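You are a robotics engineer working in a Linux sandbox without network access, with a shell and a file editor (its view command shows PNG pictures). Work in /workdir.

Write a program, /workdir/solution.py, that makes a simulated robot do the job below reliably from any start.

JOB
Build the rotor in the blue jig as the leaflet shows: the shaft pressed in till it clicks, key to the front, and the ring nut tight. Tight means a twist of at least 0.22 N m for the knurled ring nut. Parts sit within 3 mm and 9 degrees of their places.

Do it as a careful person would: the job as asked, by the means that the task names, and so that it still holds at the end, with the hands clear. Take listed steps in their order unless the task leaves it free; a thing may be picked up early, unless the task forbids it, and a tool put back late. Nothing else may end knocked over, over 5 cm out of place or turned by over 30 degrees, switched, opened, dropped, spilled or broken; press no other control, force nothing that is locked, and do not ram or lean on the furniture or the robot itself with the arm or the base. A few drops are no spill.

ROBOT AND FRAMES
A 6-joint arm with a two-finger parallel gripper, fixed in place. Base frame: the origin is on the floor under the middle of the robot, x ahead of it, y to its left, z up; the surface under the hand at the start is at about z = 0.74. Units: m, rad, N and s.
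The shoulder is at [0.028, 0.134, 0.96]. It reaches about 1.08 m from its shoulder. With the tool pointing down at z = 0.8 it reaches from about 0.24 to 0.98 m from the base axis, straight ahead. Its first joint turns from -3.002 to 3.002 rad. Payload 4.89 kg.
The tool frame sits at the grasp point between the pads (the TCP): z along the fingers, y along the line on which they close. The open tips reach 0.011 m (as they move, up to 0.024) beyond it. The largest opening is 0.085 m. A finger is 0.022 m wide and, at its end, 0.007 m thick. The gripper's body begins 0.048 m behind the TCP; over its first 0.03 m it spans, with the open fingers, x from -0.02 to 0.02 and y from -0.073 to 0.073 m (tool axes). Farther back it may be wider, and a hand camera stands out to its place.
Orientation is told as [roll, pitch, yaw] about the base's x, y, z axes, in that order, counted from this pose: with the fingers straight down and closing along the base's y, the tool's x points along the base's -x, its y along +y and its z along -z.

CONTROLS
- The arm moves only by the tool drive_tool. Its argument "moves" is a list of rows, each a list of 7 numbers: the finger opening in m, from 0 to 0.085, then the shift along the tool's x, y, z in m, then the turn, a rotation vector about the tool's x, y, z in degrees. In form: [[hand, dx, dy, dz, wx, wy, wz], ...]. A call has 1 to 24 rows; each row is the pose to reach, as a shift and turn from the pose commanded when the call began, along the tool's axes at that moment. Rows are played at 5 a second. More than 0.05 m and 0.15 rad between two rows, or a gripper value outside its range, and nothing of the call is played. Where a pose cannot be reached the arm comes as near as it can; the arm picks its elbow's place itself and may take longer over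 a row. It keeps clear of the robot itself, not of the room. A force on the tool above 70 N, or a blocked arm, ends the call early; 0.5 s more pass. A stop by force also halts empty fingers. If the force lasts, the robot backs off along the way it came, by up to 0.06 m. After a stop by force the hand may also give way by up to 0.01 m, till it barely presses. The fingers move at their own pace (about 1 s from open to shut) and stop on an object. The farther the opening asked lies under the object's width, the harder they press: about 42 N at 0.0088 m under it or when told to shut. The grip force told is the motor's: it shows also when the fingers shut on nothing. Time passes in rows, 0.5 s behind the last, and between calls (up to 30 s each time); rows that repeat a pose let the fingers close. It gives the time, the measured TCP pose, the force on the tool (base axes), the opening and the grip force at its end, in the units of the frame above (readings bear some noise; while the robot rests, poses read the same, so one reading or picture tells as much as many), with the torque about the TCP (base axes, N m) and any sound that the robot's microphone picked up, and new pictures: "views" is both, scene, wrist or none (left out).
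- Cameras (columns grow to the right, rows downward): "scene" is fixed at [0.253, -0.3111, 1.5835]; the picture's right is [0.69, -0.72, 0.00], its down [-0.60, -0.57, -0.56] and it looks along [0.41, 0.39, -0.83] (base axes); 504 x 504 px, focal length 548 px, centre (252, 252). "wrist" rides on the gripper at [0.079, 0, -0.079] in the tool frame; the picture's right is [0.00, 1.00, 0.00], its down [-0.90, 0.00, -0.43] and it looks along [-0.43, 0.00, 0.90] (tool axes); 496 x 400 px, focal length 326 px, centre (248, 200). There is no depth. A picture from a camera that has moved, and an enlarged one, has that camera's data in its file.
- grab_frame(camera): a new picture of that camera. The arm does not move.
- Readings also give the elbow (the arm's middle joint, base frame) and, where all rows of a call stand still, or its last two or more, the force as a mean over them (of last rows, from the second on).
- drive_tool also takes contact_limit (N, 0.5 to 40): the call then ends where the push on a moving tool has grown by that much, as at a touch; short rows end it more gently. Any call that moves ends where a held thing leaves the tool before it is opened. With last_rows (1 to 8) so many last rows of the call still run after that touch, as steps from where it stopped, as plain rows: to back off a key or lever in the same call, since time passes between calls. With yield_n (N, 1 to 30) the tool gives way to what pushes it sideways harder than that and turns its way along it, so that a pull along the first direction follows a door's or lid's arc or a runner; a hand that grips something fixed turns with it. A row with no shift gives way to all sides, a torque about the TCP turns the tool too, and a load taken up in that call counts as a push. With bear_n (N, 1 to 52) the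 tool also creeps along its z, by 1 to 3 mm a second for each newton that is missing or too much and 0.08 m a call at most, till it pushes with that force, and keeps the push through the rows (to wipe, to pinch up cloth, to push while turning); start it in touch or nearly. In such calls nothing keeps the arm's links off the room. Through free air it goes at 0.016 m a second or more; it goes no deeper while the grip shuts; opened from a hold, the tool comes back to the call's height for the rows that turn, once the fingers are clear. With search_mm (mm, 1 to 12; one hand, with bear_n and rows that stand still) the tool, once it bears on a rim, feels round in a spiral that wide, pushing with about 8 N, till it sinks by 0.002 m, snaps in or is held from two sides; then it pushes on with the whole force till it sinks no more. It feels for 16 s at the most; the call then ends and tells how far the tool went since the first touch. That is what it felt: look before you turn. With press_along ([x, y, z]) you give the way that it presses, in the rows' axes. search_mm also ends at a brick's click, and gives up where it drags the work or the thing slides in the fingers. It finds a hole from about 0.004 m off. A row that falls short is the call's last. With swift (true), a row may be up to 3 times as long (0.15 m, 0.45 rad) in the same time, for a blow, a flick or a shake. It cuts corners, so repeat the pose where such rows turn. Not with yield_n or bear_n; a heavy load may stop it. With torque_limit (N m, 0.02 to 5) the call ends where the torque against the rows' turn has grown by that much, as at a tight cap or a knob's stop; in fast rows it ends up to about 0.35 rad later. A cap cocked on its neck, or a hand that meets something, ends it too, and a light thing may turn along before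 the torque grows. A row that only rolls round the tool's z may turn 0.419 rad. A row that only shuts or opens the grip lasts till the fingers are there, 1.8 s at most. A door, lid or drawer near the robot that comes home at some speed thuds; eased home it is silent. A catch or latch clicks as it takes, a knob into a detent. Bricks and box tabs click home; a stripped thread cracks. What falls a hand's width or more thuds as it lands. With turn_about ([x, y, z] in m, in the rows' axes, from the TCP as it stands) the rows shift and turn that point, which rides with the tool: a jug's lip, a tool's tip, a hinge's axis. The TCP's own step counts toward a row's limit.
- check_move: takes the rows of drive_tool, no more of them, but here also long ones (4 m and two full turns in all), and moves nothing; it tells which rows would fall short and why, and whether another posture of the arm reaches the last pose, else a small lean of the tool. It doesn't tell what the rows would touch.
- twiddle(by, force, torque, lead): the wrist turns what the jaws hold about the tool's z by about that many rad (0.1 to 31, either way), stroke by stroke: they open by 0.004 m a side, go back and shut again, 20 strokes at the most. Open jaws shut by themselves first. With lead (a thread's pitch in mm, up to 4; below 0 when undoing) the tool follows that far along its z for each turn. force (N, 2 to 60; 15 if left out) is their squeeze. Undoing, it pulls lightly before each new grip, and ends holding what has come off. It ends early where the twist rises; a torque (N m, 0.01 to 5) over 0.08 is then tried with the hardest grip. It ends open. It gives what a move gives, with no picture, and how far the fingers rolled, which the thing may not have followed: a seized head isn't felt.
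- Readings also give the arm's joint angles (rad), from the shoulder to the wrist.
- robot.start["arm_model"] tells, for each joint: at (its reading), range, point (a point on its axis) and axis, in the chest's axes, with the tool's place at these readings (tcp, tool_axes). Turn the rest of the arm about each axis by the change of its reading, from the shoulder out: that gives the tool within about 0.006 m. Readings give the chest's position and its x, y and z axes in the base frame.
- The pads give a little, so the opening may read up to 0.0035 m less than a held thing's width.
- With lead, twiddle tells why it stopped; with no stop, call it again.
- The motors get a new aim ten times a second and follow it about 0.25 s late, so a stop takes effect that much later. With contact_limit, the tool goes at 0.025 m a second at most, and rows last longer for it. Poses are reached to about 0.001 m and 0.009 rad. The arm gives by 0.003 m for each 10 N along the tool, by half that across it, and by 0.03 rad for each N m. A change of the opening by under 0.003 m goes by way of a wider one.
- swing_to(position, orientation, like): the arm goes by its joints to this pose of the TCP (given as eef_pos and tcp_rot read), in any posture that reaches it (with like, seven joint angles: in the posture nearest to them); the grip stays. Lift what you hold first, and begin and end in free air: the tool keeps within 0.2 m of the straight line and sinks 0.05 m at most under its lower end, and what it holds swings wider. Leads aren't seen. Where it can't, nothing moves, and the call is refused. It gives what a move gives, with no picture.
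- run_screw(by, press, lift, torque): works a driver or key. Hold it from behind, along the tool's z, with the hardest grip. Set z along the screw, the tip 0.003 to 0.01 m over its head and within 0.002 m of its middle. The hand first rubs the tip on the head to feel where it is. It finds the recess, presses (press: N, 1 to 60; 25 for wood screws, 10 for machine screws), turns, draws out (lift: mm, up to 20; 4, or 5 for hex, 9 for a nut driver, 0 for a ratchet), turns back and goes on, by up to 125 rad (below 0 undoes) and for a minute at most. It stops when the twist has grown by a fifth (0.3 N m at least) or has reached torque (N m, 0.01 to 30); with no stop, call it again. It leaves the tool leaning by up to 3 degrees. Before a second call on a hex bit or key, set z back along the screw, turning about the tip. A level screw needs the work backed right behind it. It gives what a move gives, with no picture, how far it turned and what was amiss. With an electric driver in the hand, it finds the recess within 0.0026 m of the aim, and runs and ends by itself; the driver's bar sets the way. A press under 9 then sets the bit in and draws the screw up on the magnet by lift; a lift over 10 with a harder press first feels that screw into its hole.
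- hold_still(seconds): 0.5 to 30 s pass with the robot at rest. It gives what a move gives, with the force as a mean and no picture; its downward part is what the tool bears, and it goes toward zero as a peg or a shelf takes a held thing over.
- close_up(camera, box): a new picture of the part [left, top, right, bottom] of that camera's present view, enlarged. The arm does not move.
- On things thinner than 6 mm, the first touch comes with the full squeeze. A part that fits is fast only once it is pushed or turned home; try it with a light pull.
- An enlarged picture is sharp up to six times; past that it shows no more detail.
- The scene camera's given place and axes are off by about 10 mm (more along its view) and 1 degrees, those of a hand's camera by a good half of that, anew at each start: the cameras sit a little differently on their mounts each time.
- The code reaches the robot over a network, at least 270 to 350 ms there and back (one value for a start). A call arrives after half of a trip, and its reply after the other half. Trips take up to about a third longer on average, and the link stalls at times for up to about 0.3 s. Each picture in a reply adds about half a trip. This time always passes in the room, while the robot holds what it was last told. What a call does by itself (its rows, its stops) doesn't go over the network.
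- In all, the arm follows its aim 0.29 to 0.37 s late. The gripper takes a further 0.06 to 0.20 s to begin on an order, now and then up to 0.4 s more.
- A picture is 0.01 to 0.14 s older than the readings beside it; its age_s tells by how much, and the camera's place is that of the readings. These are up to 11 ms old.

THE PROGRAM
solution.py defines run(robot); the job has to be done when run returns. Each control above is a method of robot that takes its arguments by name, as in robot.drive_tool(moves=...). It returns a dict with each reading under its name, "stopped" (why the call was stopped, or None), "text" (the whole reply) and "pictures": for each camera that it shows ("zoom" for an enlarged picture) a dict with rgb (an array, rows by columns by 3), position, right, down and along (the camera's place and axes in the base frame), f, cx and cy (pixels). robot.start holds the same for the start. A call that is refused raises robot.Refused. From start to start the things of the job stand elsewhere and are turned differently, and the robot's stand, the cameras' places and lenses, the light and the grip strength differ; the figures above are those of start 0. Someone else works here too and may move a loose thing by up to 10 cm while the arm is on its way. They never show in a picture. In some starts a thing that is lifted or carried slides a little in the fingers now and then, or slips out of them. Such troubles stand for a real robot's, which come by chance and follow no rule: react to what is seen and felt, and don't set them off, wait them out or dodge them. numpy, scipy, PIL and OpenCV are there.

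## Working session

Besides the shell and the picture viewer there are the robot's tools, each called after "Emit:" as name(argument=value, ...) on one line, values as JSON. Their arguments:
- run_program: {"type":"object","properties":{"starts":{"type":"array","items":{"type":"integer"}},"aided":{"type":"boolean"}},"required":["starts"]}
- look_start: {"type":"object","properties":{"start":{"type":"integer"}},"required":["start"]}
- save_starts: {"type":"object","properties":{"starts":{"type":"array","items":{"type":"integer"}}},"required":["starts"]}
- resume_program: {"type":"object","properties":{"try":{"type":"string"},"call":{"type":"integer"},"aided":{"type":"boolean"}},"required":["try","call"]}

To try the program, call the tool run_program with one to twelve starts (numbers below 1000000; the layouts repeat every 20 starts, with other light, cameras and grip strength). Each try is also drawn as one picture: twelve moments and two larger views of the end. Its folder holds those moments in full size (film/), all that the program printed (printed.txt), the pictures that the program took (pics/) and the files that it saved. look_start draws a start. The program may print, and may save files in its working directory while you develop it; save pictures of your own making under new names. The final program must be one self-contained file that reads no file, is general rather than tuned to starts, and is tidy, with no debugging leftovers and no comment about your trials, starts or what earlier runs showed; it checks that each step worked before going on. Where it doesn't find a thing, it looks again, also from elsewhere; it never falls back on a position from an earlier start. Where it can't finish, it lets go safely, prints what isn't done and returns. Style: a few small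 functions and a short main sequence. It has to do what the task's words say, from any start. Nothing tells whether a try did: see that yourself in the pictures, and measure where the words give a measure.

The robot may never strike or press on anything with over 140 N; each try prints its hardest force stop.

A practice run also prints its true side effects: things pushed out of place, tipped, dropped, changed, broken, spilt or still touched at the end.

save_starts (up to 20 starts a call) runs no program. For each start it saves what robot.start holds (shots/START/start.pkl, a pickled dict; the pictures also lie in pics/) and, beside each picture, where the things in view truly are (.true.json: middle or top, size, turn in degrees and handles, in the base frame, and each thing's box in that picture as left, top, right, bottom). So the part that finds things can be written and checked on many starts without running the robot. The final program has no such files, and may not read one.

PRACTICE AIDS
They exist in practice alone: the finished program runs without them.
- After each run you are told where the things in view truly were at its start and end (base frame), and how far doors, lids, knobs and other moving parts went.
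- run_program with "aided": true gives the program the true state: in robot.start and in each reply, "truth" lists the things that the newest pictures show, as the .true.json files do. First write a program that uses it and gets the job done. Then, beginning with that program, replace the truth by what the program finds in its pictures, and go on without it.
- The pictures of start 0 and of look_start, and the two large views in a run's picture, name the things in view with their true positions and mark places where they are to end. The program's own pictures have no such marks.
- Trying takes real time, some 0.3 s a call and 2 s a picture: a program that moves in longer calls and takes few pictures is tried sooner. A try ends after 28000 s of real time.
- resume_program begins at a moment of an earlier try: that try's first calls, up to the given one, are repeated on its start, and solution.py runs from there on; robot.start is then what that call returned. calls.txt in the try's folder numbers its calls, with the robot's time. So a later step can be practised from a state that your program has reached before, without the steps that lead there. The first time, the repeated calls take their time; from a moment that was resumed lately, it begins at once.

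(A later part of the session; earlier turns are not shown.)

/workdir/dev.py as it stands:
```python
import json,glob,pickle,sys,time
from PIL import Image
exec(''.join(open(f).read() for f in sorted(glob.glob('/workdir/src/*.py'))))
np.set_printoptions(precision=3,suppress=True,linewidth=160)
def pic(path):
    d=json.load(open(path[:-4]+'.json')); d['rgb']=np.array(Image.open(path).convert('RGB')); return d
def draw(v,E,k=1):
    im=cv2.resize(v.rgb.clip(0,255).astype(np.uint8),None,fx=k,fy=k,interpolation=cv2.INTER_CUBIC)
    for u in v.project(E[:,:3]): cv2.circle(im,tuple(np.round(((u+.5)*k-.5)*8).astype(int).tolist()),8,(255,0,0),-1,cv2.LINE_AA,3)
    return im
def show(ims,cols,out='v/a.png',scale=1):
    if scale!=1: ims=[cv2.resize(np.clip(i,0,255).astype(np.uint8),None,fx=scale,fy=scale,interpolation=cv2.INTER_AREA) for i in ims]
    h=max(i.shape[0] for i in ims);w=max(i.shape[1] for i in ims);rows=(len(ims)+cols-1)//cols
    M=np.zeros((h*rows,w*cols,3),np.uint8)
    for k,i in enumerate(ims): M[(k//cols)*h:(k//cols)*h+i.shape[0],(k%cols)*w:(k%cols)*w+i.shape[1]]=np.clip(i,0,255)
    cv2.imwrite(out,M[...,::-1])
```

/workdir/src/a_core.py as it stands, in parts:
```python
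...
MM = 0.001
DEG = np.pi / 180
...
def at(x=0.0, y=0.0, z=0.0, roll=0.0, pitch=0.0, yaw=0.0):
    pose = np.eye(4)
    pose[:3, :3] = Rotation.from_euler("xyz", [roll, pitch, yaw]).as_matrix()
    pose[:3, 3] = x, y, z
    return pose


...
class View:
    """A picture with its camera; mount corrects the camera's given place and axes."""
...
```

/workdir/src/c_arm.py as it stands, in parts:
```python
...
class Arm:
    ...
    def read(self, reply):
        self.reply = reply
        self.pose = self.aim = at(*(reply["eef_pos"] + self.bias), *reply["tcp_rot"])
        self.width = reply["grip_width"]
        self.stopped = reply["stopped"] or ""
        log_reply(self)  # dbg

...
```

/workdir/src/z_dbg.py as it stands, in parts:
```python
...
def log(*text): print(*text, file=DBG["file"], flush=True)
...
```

```bash
cd /workdir && for s in 1 2 3 4; do echo "== $s"; grep -E "^(mount|camera|short|searched|SLIPPED|fit.* (held|seated))|heard|left the" runs/008_start$s/log.txt | cut -c1-250; done
```

```text
== 1
mount [ 0.03 -3.02 -8.95  4.64  9.48 -6.81] jig [680.3, -59.4, 778.0, -0.0, -0.0, -179.8] rms 0.31
camera [-77.0, 0.1, 78.8, 154.5, 0.1, 90.1] bias [ 0.39  0.78 -0.  ] res 0.15
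fit003 held shaft [-2.6, -0.4, -4.4, -0.1, 1.4, -179.4] was [-1.1, 0.0, -2.8, -0.2, -0.1, -179.8]: [678.0, -61.1, 893.2, -0.4, 1.4, -179.4] share 0.78 TRUE [679.0, -61.0, 840.0] top 896 yaw -90.0 tilt 0
short by -1.3
   t=72.9 [682.4, -59.1, 871.1, -0.1, 1.6, -0.5] F[-2.6, -1.8, 2.2] M[0.0, 0.06, -0.05] w=9.9 g=33.1 stopped in row 5: the force on the tool changed by as much as was asked; the commanded pos {'heard': 'snap'}
fit004 seated shaft [0.4, 0.1, 1.1, -0.0, -0.0, -0.4]: [680.0, -59.5, 870.2, -0.0, -0.0, 179.7] share 0.92 TRUE [680.0, -60.0, 814.0] top 869 yaw -90.0 tilt 0
fit007 held end ring [-1.2, -0.4, -11.0, -0.1, -0.2, -139.6] was [-1.0, 0.0, -11.6, -0.1, -0.1, -138.9]: [679.4, -60.2, 884.2, -0.2, 0.5, 179.6] share 0.97 TRUE [680.0, -61.0, 880.0] top 884 yaw -90.0 tilt 1
short by -1.3
fit008 seated end ring [0.4, -0.2, 1.3, -0.0, -0.0, 2.9]: [679.9, -59.2, 793.3, -0.0, -0.0, -176.9] share 0.66 TRUE [680.0, -60.0, 788.0] top 792 yaw -87.0 tilt 0
fit011 held lamination pack [-0.4, -0.4, -6.0, -0.2, 0.0, -128.3] was [-0.4, 0.0, -6.4, -0.1, 0.1, -128.3]: [679.2, -59.4, 893.4, 0.0, 0.1, -179.6] share 0.97 TRUE [679.0, -60.0, 884.0] top 893 yaw -90.0 tilt 0
short by -2.8
fit012 seated lamination pack [0.0, -0.1, 0.9, -0.0, 0.0, -0.4]: [680.3, -59.3, 810.9, -0.0, -0.0, 179.7] share 0.79 TRUE [680.0, -60.0, 801.0] top 810 yaw -90.0 tilt 0
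fit015 held lamination pack [-0.4, -0.4, -6.0, 0.1, 0.1, 157.0] was [-0.3, 0.0, -6.4, 0.2, 0.3, 156.9]: [678.6, -60.0, 893.1, 0.2, -0.2, 179.9] share 0.96 TRUE [678.0, -60.0, 884.0] top 893 yaw -90.0 tilt 0
short by 0.7
fit016 seated lamination pack [-0.3, 0.2, 0.8, -0.0, -0.0, 0.1]: [680.7, -59.6, 828.7, -0.0, -0.0, -179.7] share 0.80 TRUE [680.0, -60.0, 819.0] top 828 yaw -90.0 tilt 0
fit019 held magnet [4.3, -0.4, -13.7, 0.0, 2.6, -0.3] was [-0.5, 0.0, -9.1, 0.1, 0.1, -0.3]: [698.5, -42.7, 904.2, 0.1, 2.8, 45.4] share 0.78 TRUE [695.0, -46.0, 891.0] top 909 yaw -134.0 tilt 0
short by -2.7
fit020 seated magnet [6.0, 1.2, -7.5, 0.0, -0.0, 0.6]: [698.4, -39.4, 819.5, 0.0, -0.0, 45.9] share 0.60 TRUE [695.0, -45.0, 810.0] top 827 yaw -134.0 tilt 0
fit023 held magnet [0.6, -0.2, -12.2, 0.1, -1.2, 179.9] was [-1.2, 0.0, -9.7, -0.0, 0.0, 179.9]: [695.5, -77.4, 907.4, -0.2, -1.3, 135.3] share 0.71 TRUE [694.0, -76.0, 892.0] top 910 yaw -45.0 tilt 0
short by 0.1
fit024 seated magnet [3.4, 1.5, -2.9, -0.0, 0.0, 0.9]: [698.7, -75.5, 824.1, -0.0, 0.0, -43.8] share 0.49 TRUE [695.0, -75.0, 810.0] top 827 yaw -44.0 tilt 0
fit027 held magnet [2.1, -0.2, -11.5, 0.2, -1.0, 180.0] was [0.2, 0.0, -9.4, 0.2, 0.1, 180.0]: [666.0, -46.5, 906.2, 0.1, -1.1, 135.0] share 0.68 TRUE [664.0, -46.0, 891.0] top 908 yaw -45.0 tilt 0
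short by -1.1
fit028 seated magnet [1.8, 0.3, 7.0, 0.0, -0.0, 0.2]: [663.9, -43.6, 833.9, 0.0, -0.0, 135.5] share 0.36 TRUE [665.0, -45.0, 810.0] top 827 yaw -45.0 tilt 0
fit031 held magnet [3.7, -0.4, -15.1, 0.2, 1.9, -0.1] was [-1.2, 0.0, -10.2, 0.3, -0.1, -0.1]: [667.9, -71.5, 905.0, -0.1, 1.9, 45.4] share 0.62 TRUE [666.0, -73.0, 892.0] top 910 yaw -135.0 tilt 0
short by 15.9
fit032 held magnet [5.2, -0.4, -16.7, 0.2, 6.4, -0.0] was [-1.2, 0.0, -10.2, 0.3, -0.1, -0.1]: [671.5, -68.5, 903.1, -0.2, 6.4, 45.4] share 0.75 TRUE [669.0, -72.0, 892.0] top 910 yaw -135.0 tilt 0
short by -1.5
fit033 seated magnet [1.5, 0.1, 7.6, -0.0, 0.0, 0.3]: [664.6, -75.5, 834.5, -0.0, 0.0, -134.4] share 0.45 TRUE [665.0, -74.0, 810.0] top 827 yaw -136.0 tilt 0
fit036 held end ring [-1.5, -0.4, -12.0, -0.3, -0.3, 164.9] was [-1.1, 0.0, -12.5, -0.2, -0.2, 165.0]: [679.9, -60.6, 883.8, -0.3, -0.2, -179.8] share 0.95 TRUE [680.0, -61.0, 879.0] top 884 yaw -90.0 tilt 0
short by 0.7
fit037 seated end ring [0.4, -0.0, 1.2, -0.0, -0.0, -0.0]: [680.0, -59.4, 837.2, -0.0, -0.0, -179.8] share 0.71 TRUE [680.0, -60.0, 832.0] top 836 yaw -90.0 tilt 0
fit040 held ring nut [-1.3, -0.4, -12.4, -0.1, 0.1, -0.1] was [-0.8, 0.0, -13.0, -0.0, -0.0, -0.1]: [679.3, -60.4, 887.7, -0.1, 0.0, -0.1] share 0.72 TRUE [679.0, -61.0, 881.0] top 887 yaw 108.0 tilt 0
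short by 11.0
fit041 seated ring nut [0.4, 0.0, 1.6, 0.0, 0.0, -0.0]: [679.9, -59.4, 850.5, -0.0, -0.0, -179.8] share 0.53 TRUE [680.0, -60.0, 843.0] top 849 yaw 91.0 tilt 0
fit044 held ball bearing [2.1, -0.4, -19.0, 0.3, -2.0, -0.3] was [-0.0, 0.0, -16.4, -0.0, 0.1, -0.3]: [684.3, -59.8, 879.4, 0.4, -1.6, -0.5] share 0.89 TRUE [682.0, -60.0, 878.0] top 882 yaw 72.0 tilt 1
short by 17.3
fit045 held ball bearing [2.1, -0.5, -19.4, 1.0, -10.6, -0.2] was [2.1, -0.4, -19.0, 0.3, -2.0, -0.3]: [679.5, -60.0, 883.6, 0.7, -8.7, 0.0] share 0.83 TRUE [677.0, -60.0, 883.0] top 889 yaw 72.0 tilt 5
short by 16.5
searched, short by -4.3 t: 582.6
fit046 seated ball bearing [-0.4, 0.4, -0.1, 0.0, -0.0, 0.0]: [680.8, -59.8, 856.9, -0.0, -0.0, -179.8] share 0.66 TRUE [680.0, -60.0, 853.0] top 857 yaw 72.0 tilt 0
== 2
mount [-3.45  2.55  1.08  6.86  4.71 -0.7 ] jig [580.2, -109.4, 777.9, -0.0, -0.0, -179.9] rms 0.52
camera [-76.8, 0.1, 78.9, 154.5, 0.0, 90.0] bias [ 0.37  0.49 -0.  ] res 0.14
fit003 held shaft [-0.4, -0.2, -2.3, -0.0, -0.1, 175.4] was [-0.3, 0.0, -2.3, 0.2, -0.1, -180.0]: [580.7, -109.3, 894.0, 0.0, -0.1, 175.6] share 0.80 TRUE [580.0, -110.0, 838.0] top 894 yaw -96.0 tilt 0
   t=69.5 [580.7, -109.6, 872.1, 0.0, 0.0, 4.7] F[0.2, 0.0, -2.8] M[-0.01, -0.03, 0.04] w=10.0 g=29.7 stopped in row 10: the force on the tool changed by as much as was asked; the commanded po {'heard': 'snap'}
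short by 0.8
fit004 seated shaft [0.2, 0.2, 0.8, -0.0, -0.0, -0.8]: [580.0, -109.6, 869.8, -0.0, -0.0, 179.2] share 0.90 TRUE [580.0, -110.0, 814.0] top 869 yaw -92.0 tilt 0
fit007 held end ring [-1.2, -0.3, -12.6, -0.4, -0.2, -171.7] was [-1.3, 0.0, -12.9, -0.3, -0.1, -171.9]: [578.8, -110.5, 882.3, -0.2, 0.3, -179.6] share 0.88 TRUE [579.0, -111.0, 878.0] top 882 yaw -90.0 tilt 0
short by -2.2
fit008 seated end ring [0.3, -0.1, 1.7, -0.0, 0.0, -3.0]: [579.9, -109.2, 793.6, -0.0, -0.0, 177.0] share 0.69 TRUE [580.0, -110.0, 788.0] top 792 yaw -92.0 tilt 0
fit011 held lamination pack [0.8, -0.4, -6.5, -0.3, -0.5, 152.7] was [0.7, 0.0, -6.6, -0.1, -0.3, 152.4]: [580.1, -108.7, 892.8, -0.2, -0.2, 180.0] share 0.93 TRUE [580.0, -109.0, 883.0] top 893 yaw -90.0 tilt 0
short by -1.7
fit012 seated lamination pack [0.1, 0.2, 0.8, -0.0, -0.0, -1.1]: [580.1, -109.6, 810.6, -0.0, -0.0, 179.0] share 0.79 TRUE [580.0, -110.0, 801.0] top 810 yaw -91.0 tilt 0
fit016 held lamination pack [0.9, -0.3, -6.4, -0.1, -0.0, 118.6] was [0.7, 0.0, -6.6, -0.0, 0.2, 118.6]: [580.5, -109.6, 894.3, -0.1, -0.1, 179.7] share 0.96 TRUE [580.0, -110.0, 885.0] top 894 yaw -90.0 tilt 0
short by 0.3
fit017 seated lamination pack [-0.3, 0.3, 0.8, 0.0, -0.0, 0.1]: [580.5, -109.7, 828.7, -0.0, -0.0, -179.8] share 0.75 TRUE [580.0, -110.0, 819.0] top 828 yaw -90.0 tilt 0
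fit020 held magnet [2.2, -0.1, -12.9, 0.3, 1.1, -0.0] was [0.0, 0.0, -10.5, 0.3, 0.0, -0.0]: [598.2, -93.7, 905.9, 0.1, 1.4, 45.3] share 0.91 TRUE [596.0, -96.0, 891.0] top 909 yaw -135.0 tilt 0
short by -1.0
fit021 seated magnet [2.0, 1.0, -1.5, 0.0, 0.0, -12.7]: [595.7, -92.4, 825.4, 0.0, 0.0, 32.5] share 0.41 TRUE [594.0, -95.0, 826.0] top 843 yaw -135.0 tilt 1
fit024 held magnet [4.3, -0.0, -14.3, -0.1, -1.4, -179.9] was [1.0, 0.0, -11.0, -0.1, 0.1, -179.9]: [596.1, -125.6, 906.6, 0.2, -1.8, 135.2] share 0.77 TRUE [594.0, -124.0, 892.0] top 910 yaw -45.0 tilt 0
short by -2.3
fit025 seated magnet [-2.6, -2.5, 7.6, -0.0, 0.0, -3.4]: [591.4, -124.1, 834.4, -0.0, 0.0, -48.2] share 0.44 TRUE [595.0, -124.0, 826.0] top 843 yaw -45.0 tilt 0
fit028 held magnet [3.2, -0.0, -12.1, 0.1, -0.9, -179.9] was [0.8, 0.0, -9.9, 0.1, -0.0, -179.9]: [566.5, -94.2, 909.0, -0.0, -0.9, 135.3] share 0.86 TRUE [565.0, -93.0, 894.0] top 911 yaw -45.0 tilt 1
short by -2.5
fit029 seated magnet [3.3, 0.0, 11.0, -0.0, -0.0, 0.2]: [563.0, -92.3, 837.9, -0.0, -0.0, 135.4] share 0.35 TRUE [565.0, -95.0, 810.0] top 827 yaw -45.0 tilt 0
fit032 held magnet [3.0, -0.2, -14.7, 0.2, 1.0, -0.4] was [1.4, 0.0, -12.7, 0.2, 0.2, -0.4]: [567.0, -121.4, 907.0, -0.4, 0.9, 45.3] share 0.87 TRUE [566.0, -123.0, 891.0] top 909 yaw -135.0 tilt 0
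short by -1.6
fit033 seated magnet [1.9, -0.6, 7.7, -0.0, -0.0, -1.3]: [563.6, -125.2, 834.6, -0.0, -0.0, -136.1] share 0.33 TRUE [565.0, -124.0, 810.0] top 827 yaw -137.0 tilt 0
   t=323.2 [553.0, 14.3, 908.1, -0.5, 0.0, 11.3] F[1.2, -0.8, -0.1] M[0.17, 0.06, -0.03] w=0.1 g=24.3 stopped in row 8: the held thing left the tool; the commanded pose is now the measured one 
SLIPPED end ring
fit038 held end ring [-1.0, -0.3, -13.8, -0.5, -0.1, -161.6] was [-1.0, 0.0, -14.1, -0.2, 0.1, -161.4]: [579.9, -109.8, 882.0, -0.6, -0.1, -180.0] share 0.84 TRUE [580.0, -110.0, 878.0] top 882 yaw -90.0 tilt 0
short by 0.5
fit039 seated end ring [0.2, 0.2, 1.5, -0.0, -0.0, 0.1]: [580.0, -109.5, 837.4, -0.0, -0.0, -179.8] share 0.83 TRUE [580.0, -110.0, 832.0] top 836 yaw -90.0 tilt 0
   t=400.8 [545.9, -265.4, 909.9, -0.2, -0.3, -0.2] F[0.6, 2.1, 0.8] M[-0.24, 0.07, -0.01] w=0.0 g=23.5 stopped in row 8: the held thing left the tool; the commanded pose is now the measured one 
SLIPPED ring nut
fit044 held ring nut [-2.2, -0.4, -11.6, 0.6, 0.1, 0.2] was [-2.2, 0.0, -12.2, 0.5, -0.1, 0.2]: [579.4, -110.9, 889.0, 0.4, 0.3, -0.1] share 0.78 TRUE [580.0, -111.0, 882.0] top 889 yaw 120.0 tilt 0
short by 10.9
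fit045 seated ring nut [0.9, -0.8, 1.7, 0.0, -0.0, -0.0]: [579.3, -108.6, 850.5, -0.0, -0.0, -179.9] share 0.31 TRUE [580.0, -110.0, 843.0] top 849 yaw 107.0 tilt 0
fit048 held ball bearing [1.9, -0.2, -18.0, 0.1, -2.2, -0.3] was [0.4, 0.0, -16.0, 0.0, -0.3, -0.3]: [582.3, -109.1, 879.6, 0.1, -2.1, -0.5] share 0.83 TRUE [580.0, -109.0, 878.0] top 882 yaw -106.0 tilt 0
short by -0.7
fit049 seated ball bearing [-0.6, -0.0, -0.9, -0.0, 0.0, 0.0]: [580.8, -109.4, 855.9, -0.0, -0.0, -179.9] share 0.59 TRUE [580.0, -110.0, 853.0] top 857 yaw -107.0 tilt 0
== 3
mount [-5.75  4.54 -5.75  3.88  2.59 -8.04] jig [580.0, -9.0, 777.8, -0.0, 0.0, -179.9] rms 0.47
camera [-76.8, -0.1, 79.0, 154.5, -0.0, 89.9] bias [-0.12  0.77 -0.  ] res 0.17
fit003 held shaft [1.3, -0.5, -2.3, -0.3, -0.2, -179.7] was [0.9, 0.0, -2.4, -0.0, 0.0, 179.8]: [579.4, -9.6, 894.8, -0.2, -0.1, -179.4] share 0.87 TRUE [579.0, -10.0, 840.0] top 896 yaw -90.0 tilt 0
   t=68.0 [578.6, -8.8, 871.0, -0.2, 0.0, -0.2] F[0.9, -1.4, 2.7] M[0.02, 0.04, 0.02] w=10.0 g=23.8  {'heard': 'snap'}
short by -0.3
fit004 seated shaft [0.1, 0.2, -0.0, -0.0, 0.0, -0.3]: [580.0, -9.2, 868.9, -0.0, 0.0, 179.8] share 0.91 TRUE [580.0, -10.0, 814.0] top 869 yaw -90.0 tilt 0
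   t=87.8 [514.2, -93.2, 906.1, -0.1, 0.1, 38.3] F[-0.5, 0.6, -0.2] M[-0.01, -0.02, -0.01] w=0.1 g=18.7 stopped in row 10: the held thing left the tool; the commanded pose is now the measured on 
SLIPPED end ring
fit012 held end ring [0.4, -0.4, -13.0, 0.0, -0.1, 126.9] was [0.8, 0.0, -13.2, 0.1, 0.1, 126.6]: [580.1, -10.4, 881.9, 0.0, -0.1, -179.7] share 0.95 TRUE [580.0, -10.0, 878.0] top 882 yaw -90.0 tilt 0
short by -0.8
fit013 seated end ring [0.5, 0.5, 1.1, -0.0, -0.0, 1.8]: [579.5, -9.5, 792.9, -0.0, 0.0, -178.1] share 0.70 TRUE [580.0, -10.0, 788.0] top 792 yaw -88.0 tilt 0
fit016 held lamination pack [1.2, -0.5, -6.9, -0.3, 0.1, -100.7] was [1.1, 0.0, -6.9, -0.3, -0.1, -100.8]: [579.0, -9.8, 893.8, -0.2, 0.2, -179.6] share 0.99 TRUE [580.0, -11.0, 885.0] top 894 yaw -90.0 tilt 0
short by -2.2
fit017 seated lamination pack [0.3, -0.1, 0.9, 0.0, 0.0, -0.1]: [579.8, -8.9, 810.7, -0.0, 0.0, 180.0] share 0.84 TRUE [580.0, -10.0, 801.0] top 810 yaw -90.0 tilt 0
fit020 held lamination pack [-1.5, -0.4, -7.0, -0.2, 0.2, 110.5] was [-1.4, 0.0, -7.2, 0.0, 0.3, 110.6]: [579.1, -9.7, 893.4, -0.4, -0.2, 179.6] share 0.98 TRUE [579.0, -10.0, 884.0] top 893 yaw -90.0 tilt 0
short by 0.4
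fit021 seated lamination pack [0.3, 0.5, 0.8, -0.0, -0.0, -0.0]: [579.8, -9.5, 828.6, -0.0, 0.0, -179.9] share 0.82 TRUE [580.0, -10.0, 819.0] top 828 yaw -90.0 tilt 0
fit024 held magnet [3.9, -0.1, -13.3, -0.2, 1.6, 0.1] was [0.7, 0.0, -9.1, -0.2, -0.2, 0.1]: [594.6, 8.3, 905.1, -0.0, 1.9, 45.3] share 0.90 TRUE [593.0, 5.0, 892.0] top 909 yaw -135.0 tilt 0
short by -2.6
fit025 seated magnet [-2.2, -0.6, 3.1, 0.0, -0.0, 1.7]: [593.7, 3.9, 829.9, 0.0, -0.0, 46.7] share 0.58 TRUE [595.0, 5.0, 810.0] top 827 yaw -135.0 tilt 0
fit028 held magnet [2.7, -0.1, -14.0, 0.1, -1.3, -180.0] was [0.7, 0.0, -11.3, 0.1, -0.2, -180.0]: [595.5, -25.7, 907.2, -0.1, -1.3, 135.1] share 0.79 TRUE [594.0, -25.0, 893.0] top 910 yaw -45.0 tilt 0
short by -1.0
fit029 seated magnet [5.1, -0.0, -7.7, -0.0, 0.0, -0.4]: [598.4, -27.4, 819.2, -0.0, 0.0, -45.4] share 0.69 TRUE [595.0, -25.0, 810.0] top 827 yaw -45.0 tilt 0
fit032 held magnet [3.8, -0.2, -14.0, 0.0, -1.4, -179.9] was [0.9, 0.0, -10.3, 0.0, 0.1, -179.9]: [567.0, 3.1, 906.8, -0.2, -1.3, 135.1] share 0.86 TRUE [565.0, 4.0, 893.0] top 910 yaw -45.0 tilt 0
short by -2.4
fit033 seated magnet [-0.8, -0.7, -2.4, 0.0, 0.0, -4.1]: [566.3, 5.7, 824.4, 0.0, 0.0, 130.9] share 0.26 TRUE [565.0, 5.0, 810.0] top 827 yaw -45.0 tilt 0
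fit036 held magnet [3.1, -0.1, -13.6, -0.0, 1.6, -0.2] was [1.0, 0.0, -10.7, -0.0, 0.4, -0.2]: [566.7, -23.5, 906.6, -0.0, 1.2, 45.1] share 0.85 TRUE [565.0, -26.0, 892.0] top 910 yaw -135.0 tilt 0
short by -1.7
fit037 seated magnet [3.1, 0.5, 10.2, 0.0, -0.0, 0.5]: [563.4, -26.4, 837.0, 0.0, -0.0, -134.4] share 0.50 TRUE [565.0, -25.0, 810.0] top 827 yaw -135.0 tilt 0
fit040 held end ring [-0.0, -0.5, -11.8, -0.2, 0.0, -157.4] was [0.1, 0.0, -12.3, -0.3, 0.0, -157.4]: [580.7, -8.9, 882.9, 0.2, 0.1, -179.8] share 0.91 TRUE [582.0, -10.0, 879.0] top 883 yaw -90.0 tilt 0
short by 0.7
fit041 seated end ring [0.8, -0.1, 1.4, -0.0, 0.0, 0.3]: [579.3, -8.9, 837.2, -0.0, 0.0, -179.6] share 0.78 TRUE [580.0, -10.0, 832.0] top 836 yaw -90.0 tilt 0
fit044 held ring nut [0.2, -0.5, -10.5, -0.2, -0.0, -0.1] was [0.6, 0.0, -11.1, 0.0, -0.1, -0.1]: [578.2, -8.2, 887.8, -0.1, -0.2, -0.0] share 0.78 TRUE [579.0, -9.0, 881.0] top 887 yaw 92.0 tilt 0
short by 11.0
fit045 seated ring nut [0.3, -0.5, 1.1, 0.0, -0.0, -0.0]: [579.7, -8.4, 850.0, -0.0, 0.0, -179.9] share 0.57 TRUE [580.0, -10.0, 843.0] top 849 yaw 77.0 tilt 0
fit048 held ball bearing [1.1, -0.3, -20.4, 1.2, -13.0, -0.2] was [-1.6, 0.0, -16.0, 0.3, -0.0, 0.1]: [584.1, -9.5, 877.7, 1.0, -13.0, -0.2] share 0.59 TRUE [582.0, -10.0, 878.0] top 882 yaw -22.0 tilt 0
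short by 7.1
fit049 held ball bearing [-7.8, -0.5, -14.2, 4.6, -14.9, -0.2] was [1.1, -0.3, -20.4, 1.2, -13.0, -0.2]: [572.6, -8.7, 890.8, 3.1, -1.9, 0.3] share 0.66 TRUE [575.0, -9.0, 888.0] top 902 yaw -26.0 tilt 44
short by 8.6
searched, short by 8.4 t: 645.9
fit050 held ball bearing [-0.4, -5.0, -18.7, 16.0, -15.2, 0.0] was [-7.8, -0.5, -14.2, 4.6, -14.9, -0.2]: [585.4, -14.8, 876.7, 12.5, -1.2, -0.8] share 0.39 TRUE [585.0, -10.0, 886.0] top 901 yaw -26.0 tilt 47
short by 8.1
searched, short by 8.0 t: 664.5
== 4
mount [-4.47 -1.83 -7.06  9.87 13.31 -1.88] jig [680.6, -59.4, 777.9, -0.0, 0.0, -180.0] rms 0.33
camera [-76.8, -0.0, 79.1, 154.5, -0.0, 90.0] bias [ 0.55  0.11 -0.  ] res 0.11
fit003 held shaft [-3.1, -0.5, -3.3, -0.2, 1.4, -179.6] was [-0.8, 0.0, -2.2, -0.0, -0.2, -179.8]: [679.8, -60.4, 892.6, -0.1, 1.5, -179.3] share 0.79 TRUE [681.0, -60.0, 839.0] top 895 yaw -89.0 tilt 0
short by -0.6
   t=64.9 [682.7, -59.2, 870.9, -0.3, 1.5, -0.2] F[-1.1, -2.0, 1.4] M[0.01, 0.04, -0.02] w=10.2 g=34.5 stopped in row 5: the force on the tool changed by as much as was asked; the commanded pos {'heard': 'snap'}
fit004 seated shaft [0.1, 0.2, 0.7, -0.0, -0.0, -0.0]: [680.5, -59.6, 869.7, -0.0, -0.0, 180.0] share 0.93 TRUE [680.0, -60.0, 814.0] top 869 yaw -90.0 tilt 0
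fit007 held end ring [1.4, -0.3, -13.9, 0.1, -0.4, -179.9] was [1.8, 0.0, -14.3, 0.1, -0.3, -179.9]: [681.2, -58.7, 882.6, -0.1, 0.1, -180.0] share 0.97 TRUE [681.0, -59.0, 878.0] top 882 yaw -90.0 tilt 0
short by -1.8
fit008 seated end ring [0.4, 0.2, 1.1, -0.0, -0.0, 0.1]: [680.2, -59.5, 793.0, -0.0, 0.0, -179.8] share 0.70 TRUE [680.0, -60.0, 788.0] top 792 yaw -90.0 tilt 0
fit011 held lamination pack [-0.2, -0.3, -5.4, 0.0, -0.2, 101.6] was [0.2, 0.0, -5.9, -0.0, -0.1, 101.6]: [681.1, -61.1, 892.5, -0.1, -0.0, 179.9] share 0.98 TRUE [680.0, -61.0, 883.0] top 892 yaw -90.0 tilt 0
short by -1.5
fit012 seated lamination pack [-0.1, 0.6, 1.1, -0.0, -0.0, -0.4]: [680.7, -60.0, 811.0, -0.0, 0.0, 179.7] share 0.84 TRUE [680.0, -60.0, 801.0] top 810 yaw -90.0 tilt 0
fit015 held lamination pack [-0.3, -0.3, -6.8, 0.1, -0.1, 125.7] was [-0.4, 0.0, -7.3, 0.2, 0.0, 125.7]: [681.4, -58.0, 892.0, -0.4, -0.4, 179.8] share 0.98 TRUE [681.0, -58.0, 883.0] top 892 yaw -90.0 tilt 0
short by 0.6
fit016 seated lamination pack [-0.2, 0.7, 1.1, -0.0, -0.0, 0.2]: [680.7, -60.0, 829.0, -0.0, 0.0, -179.8] share 0.82 TRUE [680.0, -60.0, 819.0] top 828 yaw -90.0 tilt 0
fit019 held magnet [3.6, 0.1, -15.1, -0.1, 1.3, -0.2] was [1.1, 0.0, -12.3, -0.1, -0.2, -0.2]: [697.7, -41.2, 907.3, -0.2, 1.2, 45.2] share 0.84 TRUE [695.0, -43.0, 893.0] top 910 yaw -135.0 tilt 0
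short by -2.3
fit020 seated magnet [5.7, 0.1, -7.5, -0.0, 0.0, -0.5]: [699.3, -40.4, 819.4, -0.0, 0.0, 44.7] share 0.56 TRUE [695.0, -45.0, 810.0] top 827 yaw -135.0 tilt 0
fit023 held magnet [2.5, 0.0, -14.4, 0.0, -1.8, 179.9] was [-0.8, 0.0, -11.1, 0.0, -0.2, 179.9]: [698.0, -76.3, 906.3, -0.1, -1.6, 135.1] share 0.79 TRUE [695.0, -74.0, 892.0] top 910 yaw -45.0 tilt 0
short by -2.7
fit024 seated magnet [4.8, -0.3, -5.3, 0.0, -0.0, -0.6]: [698.7, -77.7, 821.6, 0.0, -0.0, -45.3] share 0.56 TRUE [695.0, -74.0, 810.0] top 827 yaw -45.0 tilt 0
fit027 held magnet [6.1, 0.1, -13.5, 0.3, -1.5, 180.0] was [2.8, 0.0, -9.7, 0.3, 0.3, -180.0]: [669.4, -44.0, 905.9, -0.0, -1.9, 135.4] share 0.81 TRUE [666.0, -42.0, 892.0] top 910 yaw -45.0 tilt 0
short by -2.8
fit028 seated magnet [2.0, 0.6, 8.4, -0.0, -0.0, 0.5]: [663.8, -43.6, 835.3, -0.0, -0.0, 135.7] share 0.41 TRUE [665.0, -45.0, 810.0] top 827 yaw -46.0 tilt 0
fit031 held magnet [2.8, 0.0, -15.0, 0.3, 1.6, 0.2] was [-0.5, 0.0, -11.5, 0.3, -0.0, 0.2]: [668.1, -73.3, 906.8, 0.1, 1.7, 45.3] share 0.82 TRUE [665.0, -76.0, 893.0] top 911 yaw -135.0 tilt 0
short by -2.2
fit032 seated magnet [2.0, 0.6, 8.3, -0.0, -0.0, 0.1]: [664.8, -76.1, 835.2, -0.0, -0.0, -134.7] share 0.44 TRUE [665.0, -75.0, 810.0] top 827 yaw -134.0 tilt 0
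fit035 held end ring [0.3, -0.3, -12.9, 0.2, -0.1, -93.1] was [0.7, 0.0, -13.3, 0.2, -0.1, -92.8]: [680.4, -59.2, 883.0, 0.1, 0.5, 179.8] share 0.94 TRUE [680.0, -60.0, 879.0] top 883 yaw -90.0 tilt 0
short by 0.8
fit036 seated end ring [0.3, 0.1, 1.0, -0.0, 0.0, 0.1]: [680.3, -59.5, 836.9, -0.0, 0.0, -179.8] share 0.90 TRUE [680.0, -60.0, 832.0] top 836 yaw -90.0 tilt 0
fit039 held ring nut [-0.3, -0.3, -11.5, 0.2, -0.1, -0.2] was [0.1, 0.0, -12.4, 0.2, -0.2, -0.2]: [678.0, -58.6, 889.6, 0.1, 0.0, 0.0] share 0.75 TRUE [678.0, -59.0, 882.0] top 889 yaw 46.0 tilt 0
short by 10.8
fit040 seated ring nut [0.7, -0.3, 2.4, 0.0, -0.0, -0.0]: [679.8, -59.1, 851.2, -0.0, 0.0, -180.0] share 0.47 TRUE [680.0, -60.0, 843.0] top 849 yaw 35.0 tilt 0
fit043 held ball bearing [1.1, -0.2, -19.4, -0.2, -1.1, -0.3] was [0.5, 0.0, -18.3, -0.3, 0.1, -0.3]: [679.6, -60.3, 883.7, -0.0, -1.2, -0.5] share 0.84 TRUE [678.0, -60.0, 881.0] top 885 yaw -157.0 tilt 0
short by -0.7
fit044 seated ball bearing [-0.0, 0.2, 0.3, -0.0, -0.0, -0.0]: [680.6, -59.6, 857.2, -0.0, 0.0, -180.0] share 0.59 TRUE [680.0, -59.0, 853.0] top 857 yaw -156.0 tilt 0
```

```bash
cd /workdir && cat >> dev.py <<'EOF'
import re
def load_run(run):
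    """list of dicts: name,pose,share,view,line for each saved fit"""
    L=open(f'/workdir/runs/{run}/log.txt').read().split('\n')
    nums=lambda s:np.array([float(x) for x in re.findall(r'-?\d+\.?\d*(?:e-?\d+)?',s)])
    m=[l for l in L if l.startswith('mount')][0]; mount=nums(m[:m.index('jig')])/1000
    U=np.r_[[MM]*3,[DEG]*3]
    jig=at(*nums(m[m.index('jig'):m.index('rms')])*U)
    c=[l for l in L if l.startswith('camera')][0]; cam=at(*nums(c[:c.index('bias')])*U)
    Z=sorted(glob.glob(f'/workdir/runs/{run}/pics/*_zoom.png'))[6:]
    out=[];k=0
    for l in L:
        if l.startswith('tray dark []'): k+=1
        if not l.startswith('fit') or ' level ' in l: continue
        v=View(pic(Z[k]),mount); v.hand=v.given@inv(cam); k+=1
        head,tail=l.rsplit(': [',1)
        d=dict(id=l[3:6],name=head[7:],pose=at(*nums(tail[:tail.index(']')])*U),view=v,line=l,jig=jig,run=run,file=Z[k-1])
        if ' was ' in head: d['was']=at(*nums(head[head.index(' was '):])*U)
        out.append(d)
    return out
EOF
cat > t20.py <<'EOF'
exec(open('dev.py').read())
R=[load_run(f'008_start{s}') for s in (1,2,3,4)]
ims=[]
for r in R:
    for key in ('near ball','held ball','seated ball'):
        d=[x for x in r if x['name'].startswith(key)]
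        if d: ims.append(d[0]['view'].rgb)
        else: ims.append([x for x in r if x['name'].startswith('held ball')][1]['view'].rgb)
show(ims,3,scale=1)
EOF
python3 t20.py; grep -h "level" runs/008_start*/log.txt | cut -c1-150 | sort -k3,4 | awk '{print}' | cut -c8-
```

```text
level ball bearing: [800.6, -389.6, 748.3, 0.0, -0.0, -0.0] share 0.73 TRUE [800.0, -389.0, 744.0] top 748 yaw -156.0 tilt 0
level ball bearing: [589.6, -406.9, 747.9, 0.0, 0.0, 0.0] share 0.74 TRUE [589.0, -407.0, 744.0] top 748 yaw 72.0 tilt 0
level ball bearing: [411.8, -291.4, 748.3, 0.0, -0.0, -0.0] share 0.86 TRUE [413.0, -292.0, 744.0] top 748 yaw -22.0 tilt 0
level ball bearing: [741.9, -427.7, 748.0, 0.0, 0.0, 0.0] share 0.83 TRUE [741.0, -428.0, 744.0] top 748 yaw -106.0 tilt 0
level end ring: [499.8, -107.6, 748.4, 0.0, 0.0, -72.5] share 0.92 TRUE [500.0, -108.0, 744.0] top 748 yaw 18.0 tilt 0
level end ring: [512.9, -226.4, 748.4, -0.0, 0.0, -176.8] share 0.91 TRUE [513.0, -227.0, 744.0] top 748 yaw -87.0 tilt 0
level end ring: [549.3, -46.4, 748.3, 0.0, 0.0, -98.9] share 0.91 TRUE [549.0, -47.0, 744.0] top 748 yaw -9.0 tilt 0
level end ring: [577.4, -175.2, 750.2, -0.0, 0.0, 174.9] share 0.75 TRUE [579.0, -175.0, 744.0] top 748 yaw -95.0 tilt 0
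level end ring: [503.8, -108.7, 748.0, 0.0, -0.0, -73.9] share 0.00 TRUE [416.0, -102.0, 744.0] top 748 yaw 18.0 tilt 0
level end ring: [562.4, 145.4, 748.4, -0.0, 0.0, 76.7] share 0.92 TRUE [563.0, 144.0, 744.0] top 748 yaw 166.0 tilt 0
level end ring: [613.2, 93.8, 748.9, 0.0, 0.0, -2.5] share 0.99 TRUE [613.0, 94.0, 744.0] top 748 yaw 87.0 tilt 0
level end ring: [545.4, 28.5, 750.0, 0.0, 0.0, -147.2] share 0.75 TRUE [547.0, 29.0, 744.0] top 748 yaw -58.0 tilt 0
level end ring: [643.3, -227.1, 750.2, -0.0, 0.0, 149.1] share 0.70 TRUE [645.0, -228.0, 744.0] top 748 yaw -120.0 tilt 0
level end ring: [545.0, 30.7, 748.5, 0.0, 0.0, -146.5] share 0.87 TRUE [545.0, 31.0, 744.0] top 748 yaw -57.0 tilt 0
level end ring: [416.0, -102.3, 748.4, 0.0, 0.0, -72.4] share 0.96 TRUE [416.0, -102.0, 744.0] top 748 yaw 18.0 tilt 0
level lamination pack: [453.7, -125.6, 758.0, -0.0, 0.0, 127.6] share 0.93 TRUE [454.0, -126.0, 749.0] top 758 yaw -142.0 tilt 0
level lamination pack: [786.1, -17.7, 758.5, -0.0, -0.0, 26.3] share 0.96 TRUE [786.0, -18.0, 749.0] top 758 yaw 116.0 tilt 0
level lamination pack: [799.3, -41.8, 758.3, -0.0, 0.0, -18.4] share 0.99 TRUE [799.0, -42.0, 749.0] top 758 yaw 71.0 tilt 0
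level lamination pack: [655.0, 229.4, 758.3, -0.0, 0.0, 151.9] share 0.93 TRUE [655.0, 229.0, 749.0] top 758 yaw -118.0 tilt 0
level lamination pack: [660.6, 243.1, 758.5, -0.0, 0.0, 85.8] share 0.96 TRUE [660.0, 243.0, 749.0] top 758 yaw 176.0 tilt 0
level lamination pack: [418.1, -14.0, 758.2, 0.0, 0.0, -65.8] share 0.96 TRUE [419.0, -14.0, 749.0] top 758 yaw 24.0 tilt 0
level lamination pack: [549.9, 171.0, 758.2, -0.0, -0.0, 58.8] share 0.97 TRUE [550.0, 170.0, 749.0] top 758 yaw 149.0 tilt 0
level lamination pack: [437.2, 243.1, 758.5, -0.0, -0.0, 40.6] share 0.99 TRUE [438.0, 242.0, 749.0] top 758 yaw 130.0 tilt 0
level magnet: [639.5, -201.4, 778.8, -0.0, 0.0, 90.0] share 0.96 TRUE [640.0, -203.0, 761.0] top 779 yaw -90.0 tilt 0
level magnet: [639.7, -246.6, 778.9, -0.0, 0.0, 90.0] share 0.98 TRUE [640.0, -248.0, 761.0] top 779 yaw -90.0 tilt 0
level magnet: [640.0, -302.1, 778.5, 0.0, 0.0, 90.0] share 0.98 TRUE [640.0, -303.0, 761.0] top 779 yaw -90.0 tilt 0
level magnet: [640.1, -156.7, 778.9, -0.0, -0.0, 90.1] share 1.00 TRUE [640.0, -158.0, 761.0] top 779 yaw -90.0 tilt 0
level magnet: [640.2, -291.8, 779.0, 0.0, -0.0, 90.0] share 0.90 TRUE [640.0, -293.0, 761.0] top 779 yaw -90.0 tilt 0
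level magnet: [640.4, -391.6, 778.4, 0.0, -0.0, 90.0] share 0.94 TRUE [640.0, -393.0, 761.0] top 779 yaw -90.0 tilt 0
level magnet: [640.5, -347.0, 778.4, 0.0, 0.0, 90.1] share 0.96 TRUE [640.0, -348.0, 761.0] top 779 yaw -90.0 tilt 0
level magnet: [640.9, -259.5, 782.7, -0.0, -0.0, 90.1] share 0.90 TRUE [640.0, -258.0, 761.0] top 779 yaw -90.0 tilt 0
level magnet: [740.0, -251.8, 779.5, -0.0, -0.0, 90.0] share 0.88 TRUE [740.0, -253.0, 761.0] top 779 yaw -90.0 tilt 0
level magnet: [740.1, -296.9, 779.4, -0.0, 0.0, 90.0] share 0.88 TRUE [740.0, -298.0, 761.0] top 779 yaw -90.0 tilt 0
level magnet: [740.4, -297.0, 778.9, 0.0, 0.0, 90.0] share 0.96 TRUE [740.0, -297.0, 761.0] top 779 yaw -90.0 tilt 0
level magnet: [740.5, -341.8, 779.1, 0.0, -0.0, 90.2] share 0.92 TRUE [740.0, -343.0, 761.0] top 779 yaw -90.0 tilt 0
level magnet: [740.5, -252.0, 778.9, -0.0, 0.0, 89.9] share 0.96 TRUE [740.0, -252.0, 761.0] top 779 yaw -90.0 tilt 0
level magnet: [740.8, -341.9, 778.9, 0.0, -0.0, 90.0] share 0.82 TRUE [740.0, -342.0, 761.0] top 779 yaw -90.0 tilt 0
level magnet: [740.9, -207.2, 778.9, -0.0, -0.0, 90.1] share 0.98 TRUE [740.0, -207.0, 761.0] top 779 yaw -90.0 tilt 0
level magnet: [741.0, -212.4, 783.1, -0.0, 0.0, 90.1] share 0.58 TRUE [740.0, -208.0, 761.0] top 779 yaw -90.0 tilt 0
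level ring nut: [638.9, -348.2, 756.1, 0.0, -0.0, -0.0] share 0.62 TRUE [641.0, -348.0, 746.0] top 753 yaw 46.0 tilt 0
level ring nut: [521.9, -271.2, 753.6, -0.0, -0.0, -0.0] share 0.68 TRUE [522.0, -271.0, 746.0] top 753 yaw 108.0 tilt 0
level ring nut: [537.3, -296.6, 753.0, -0.0, 0.0, 0.0] share 0.60 TRUE [537.0, -297.0, 746.0] top 753 yaw 120.0 tilt 0
level ring nut: [445.5, -207.8, 753.8, 0.0, -0.0, -0.0] share 0.65 TRUE [447.0, -208.0, 746.0] top 753 yaw 92.0 tilt 0
level ring nut: [536.2, -296.3, 752.8, -0.0, 0.0, 0.0] share 0.61 TRUE [536.0, -296.0, 746.0] top 753 yaw 120.0 tilt 0
level shaft: [660.0, 160.9, 857.5, -0.0, 0.0, -140.2] share 0.93 TRUE [660.0, 160.0, 803.0] top 858 yaw -50.0 tilt 0
level shaft: [660.4, 60.2, 858.7, -0.0, -0.0, -140.2] share 0.88 TRUE [660.0, 60.0, 803.0] top 858 yaw -50.0 tilt 0
level shaft: [760.4, 110.4, 859.1, -0.0, -0.0, -140.2] share 0.86 TRUE [760.0, 110.0, 803.0] top 858 yaw -50.0 tilt 0
level shaft: [760.7, 110.2, 858.4, -0.0, -0.0, -140.5] share 0.90 TRUE [760.0, 110.0, 803.0] top 858 yaw -50.0 tilt 0
```

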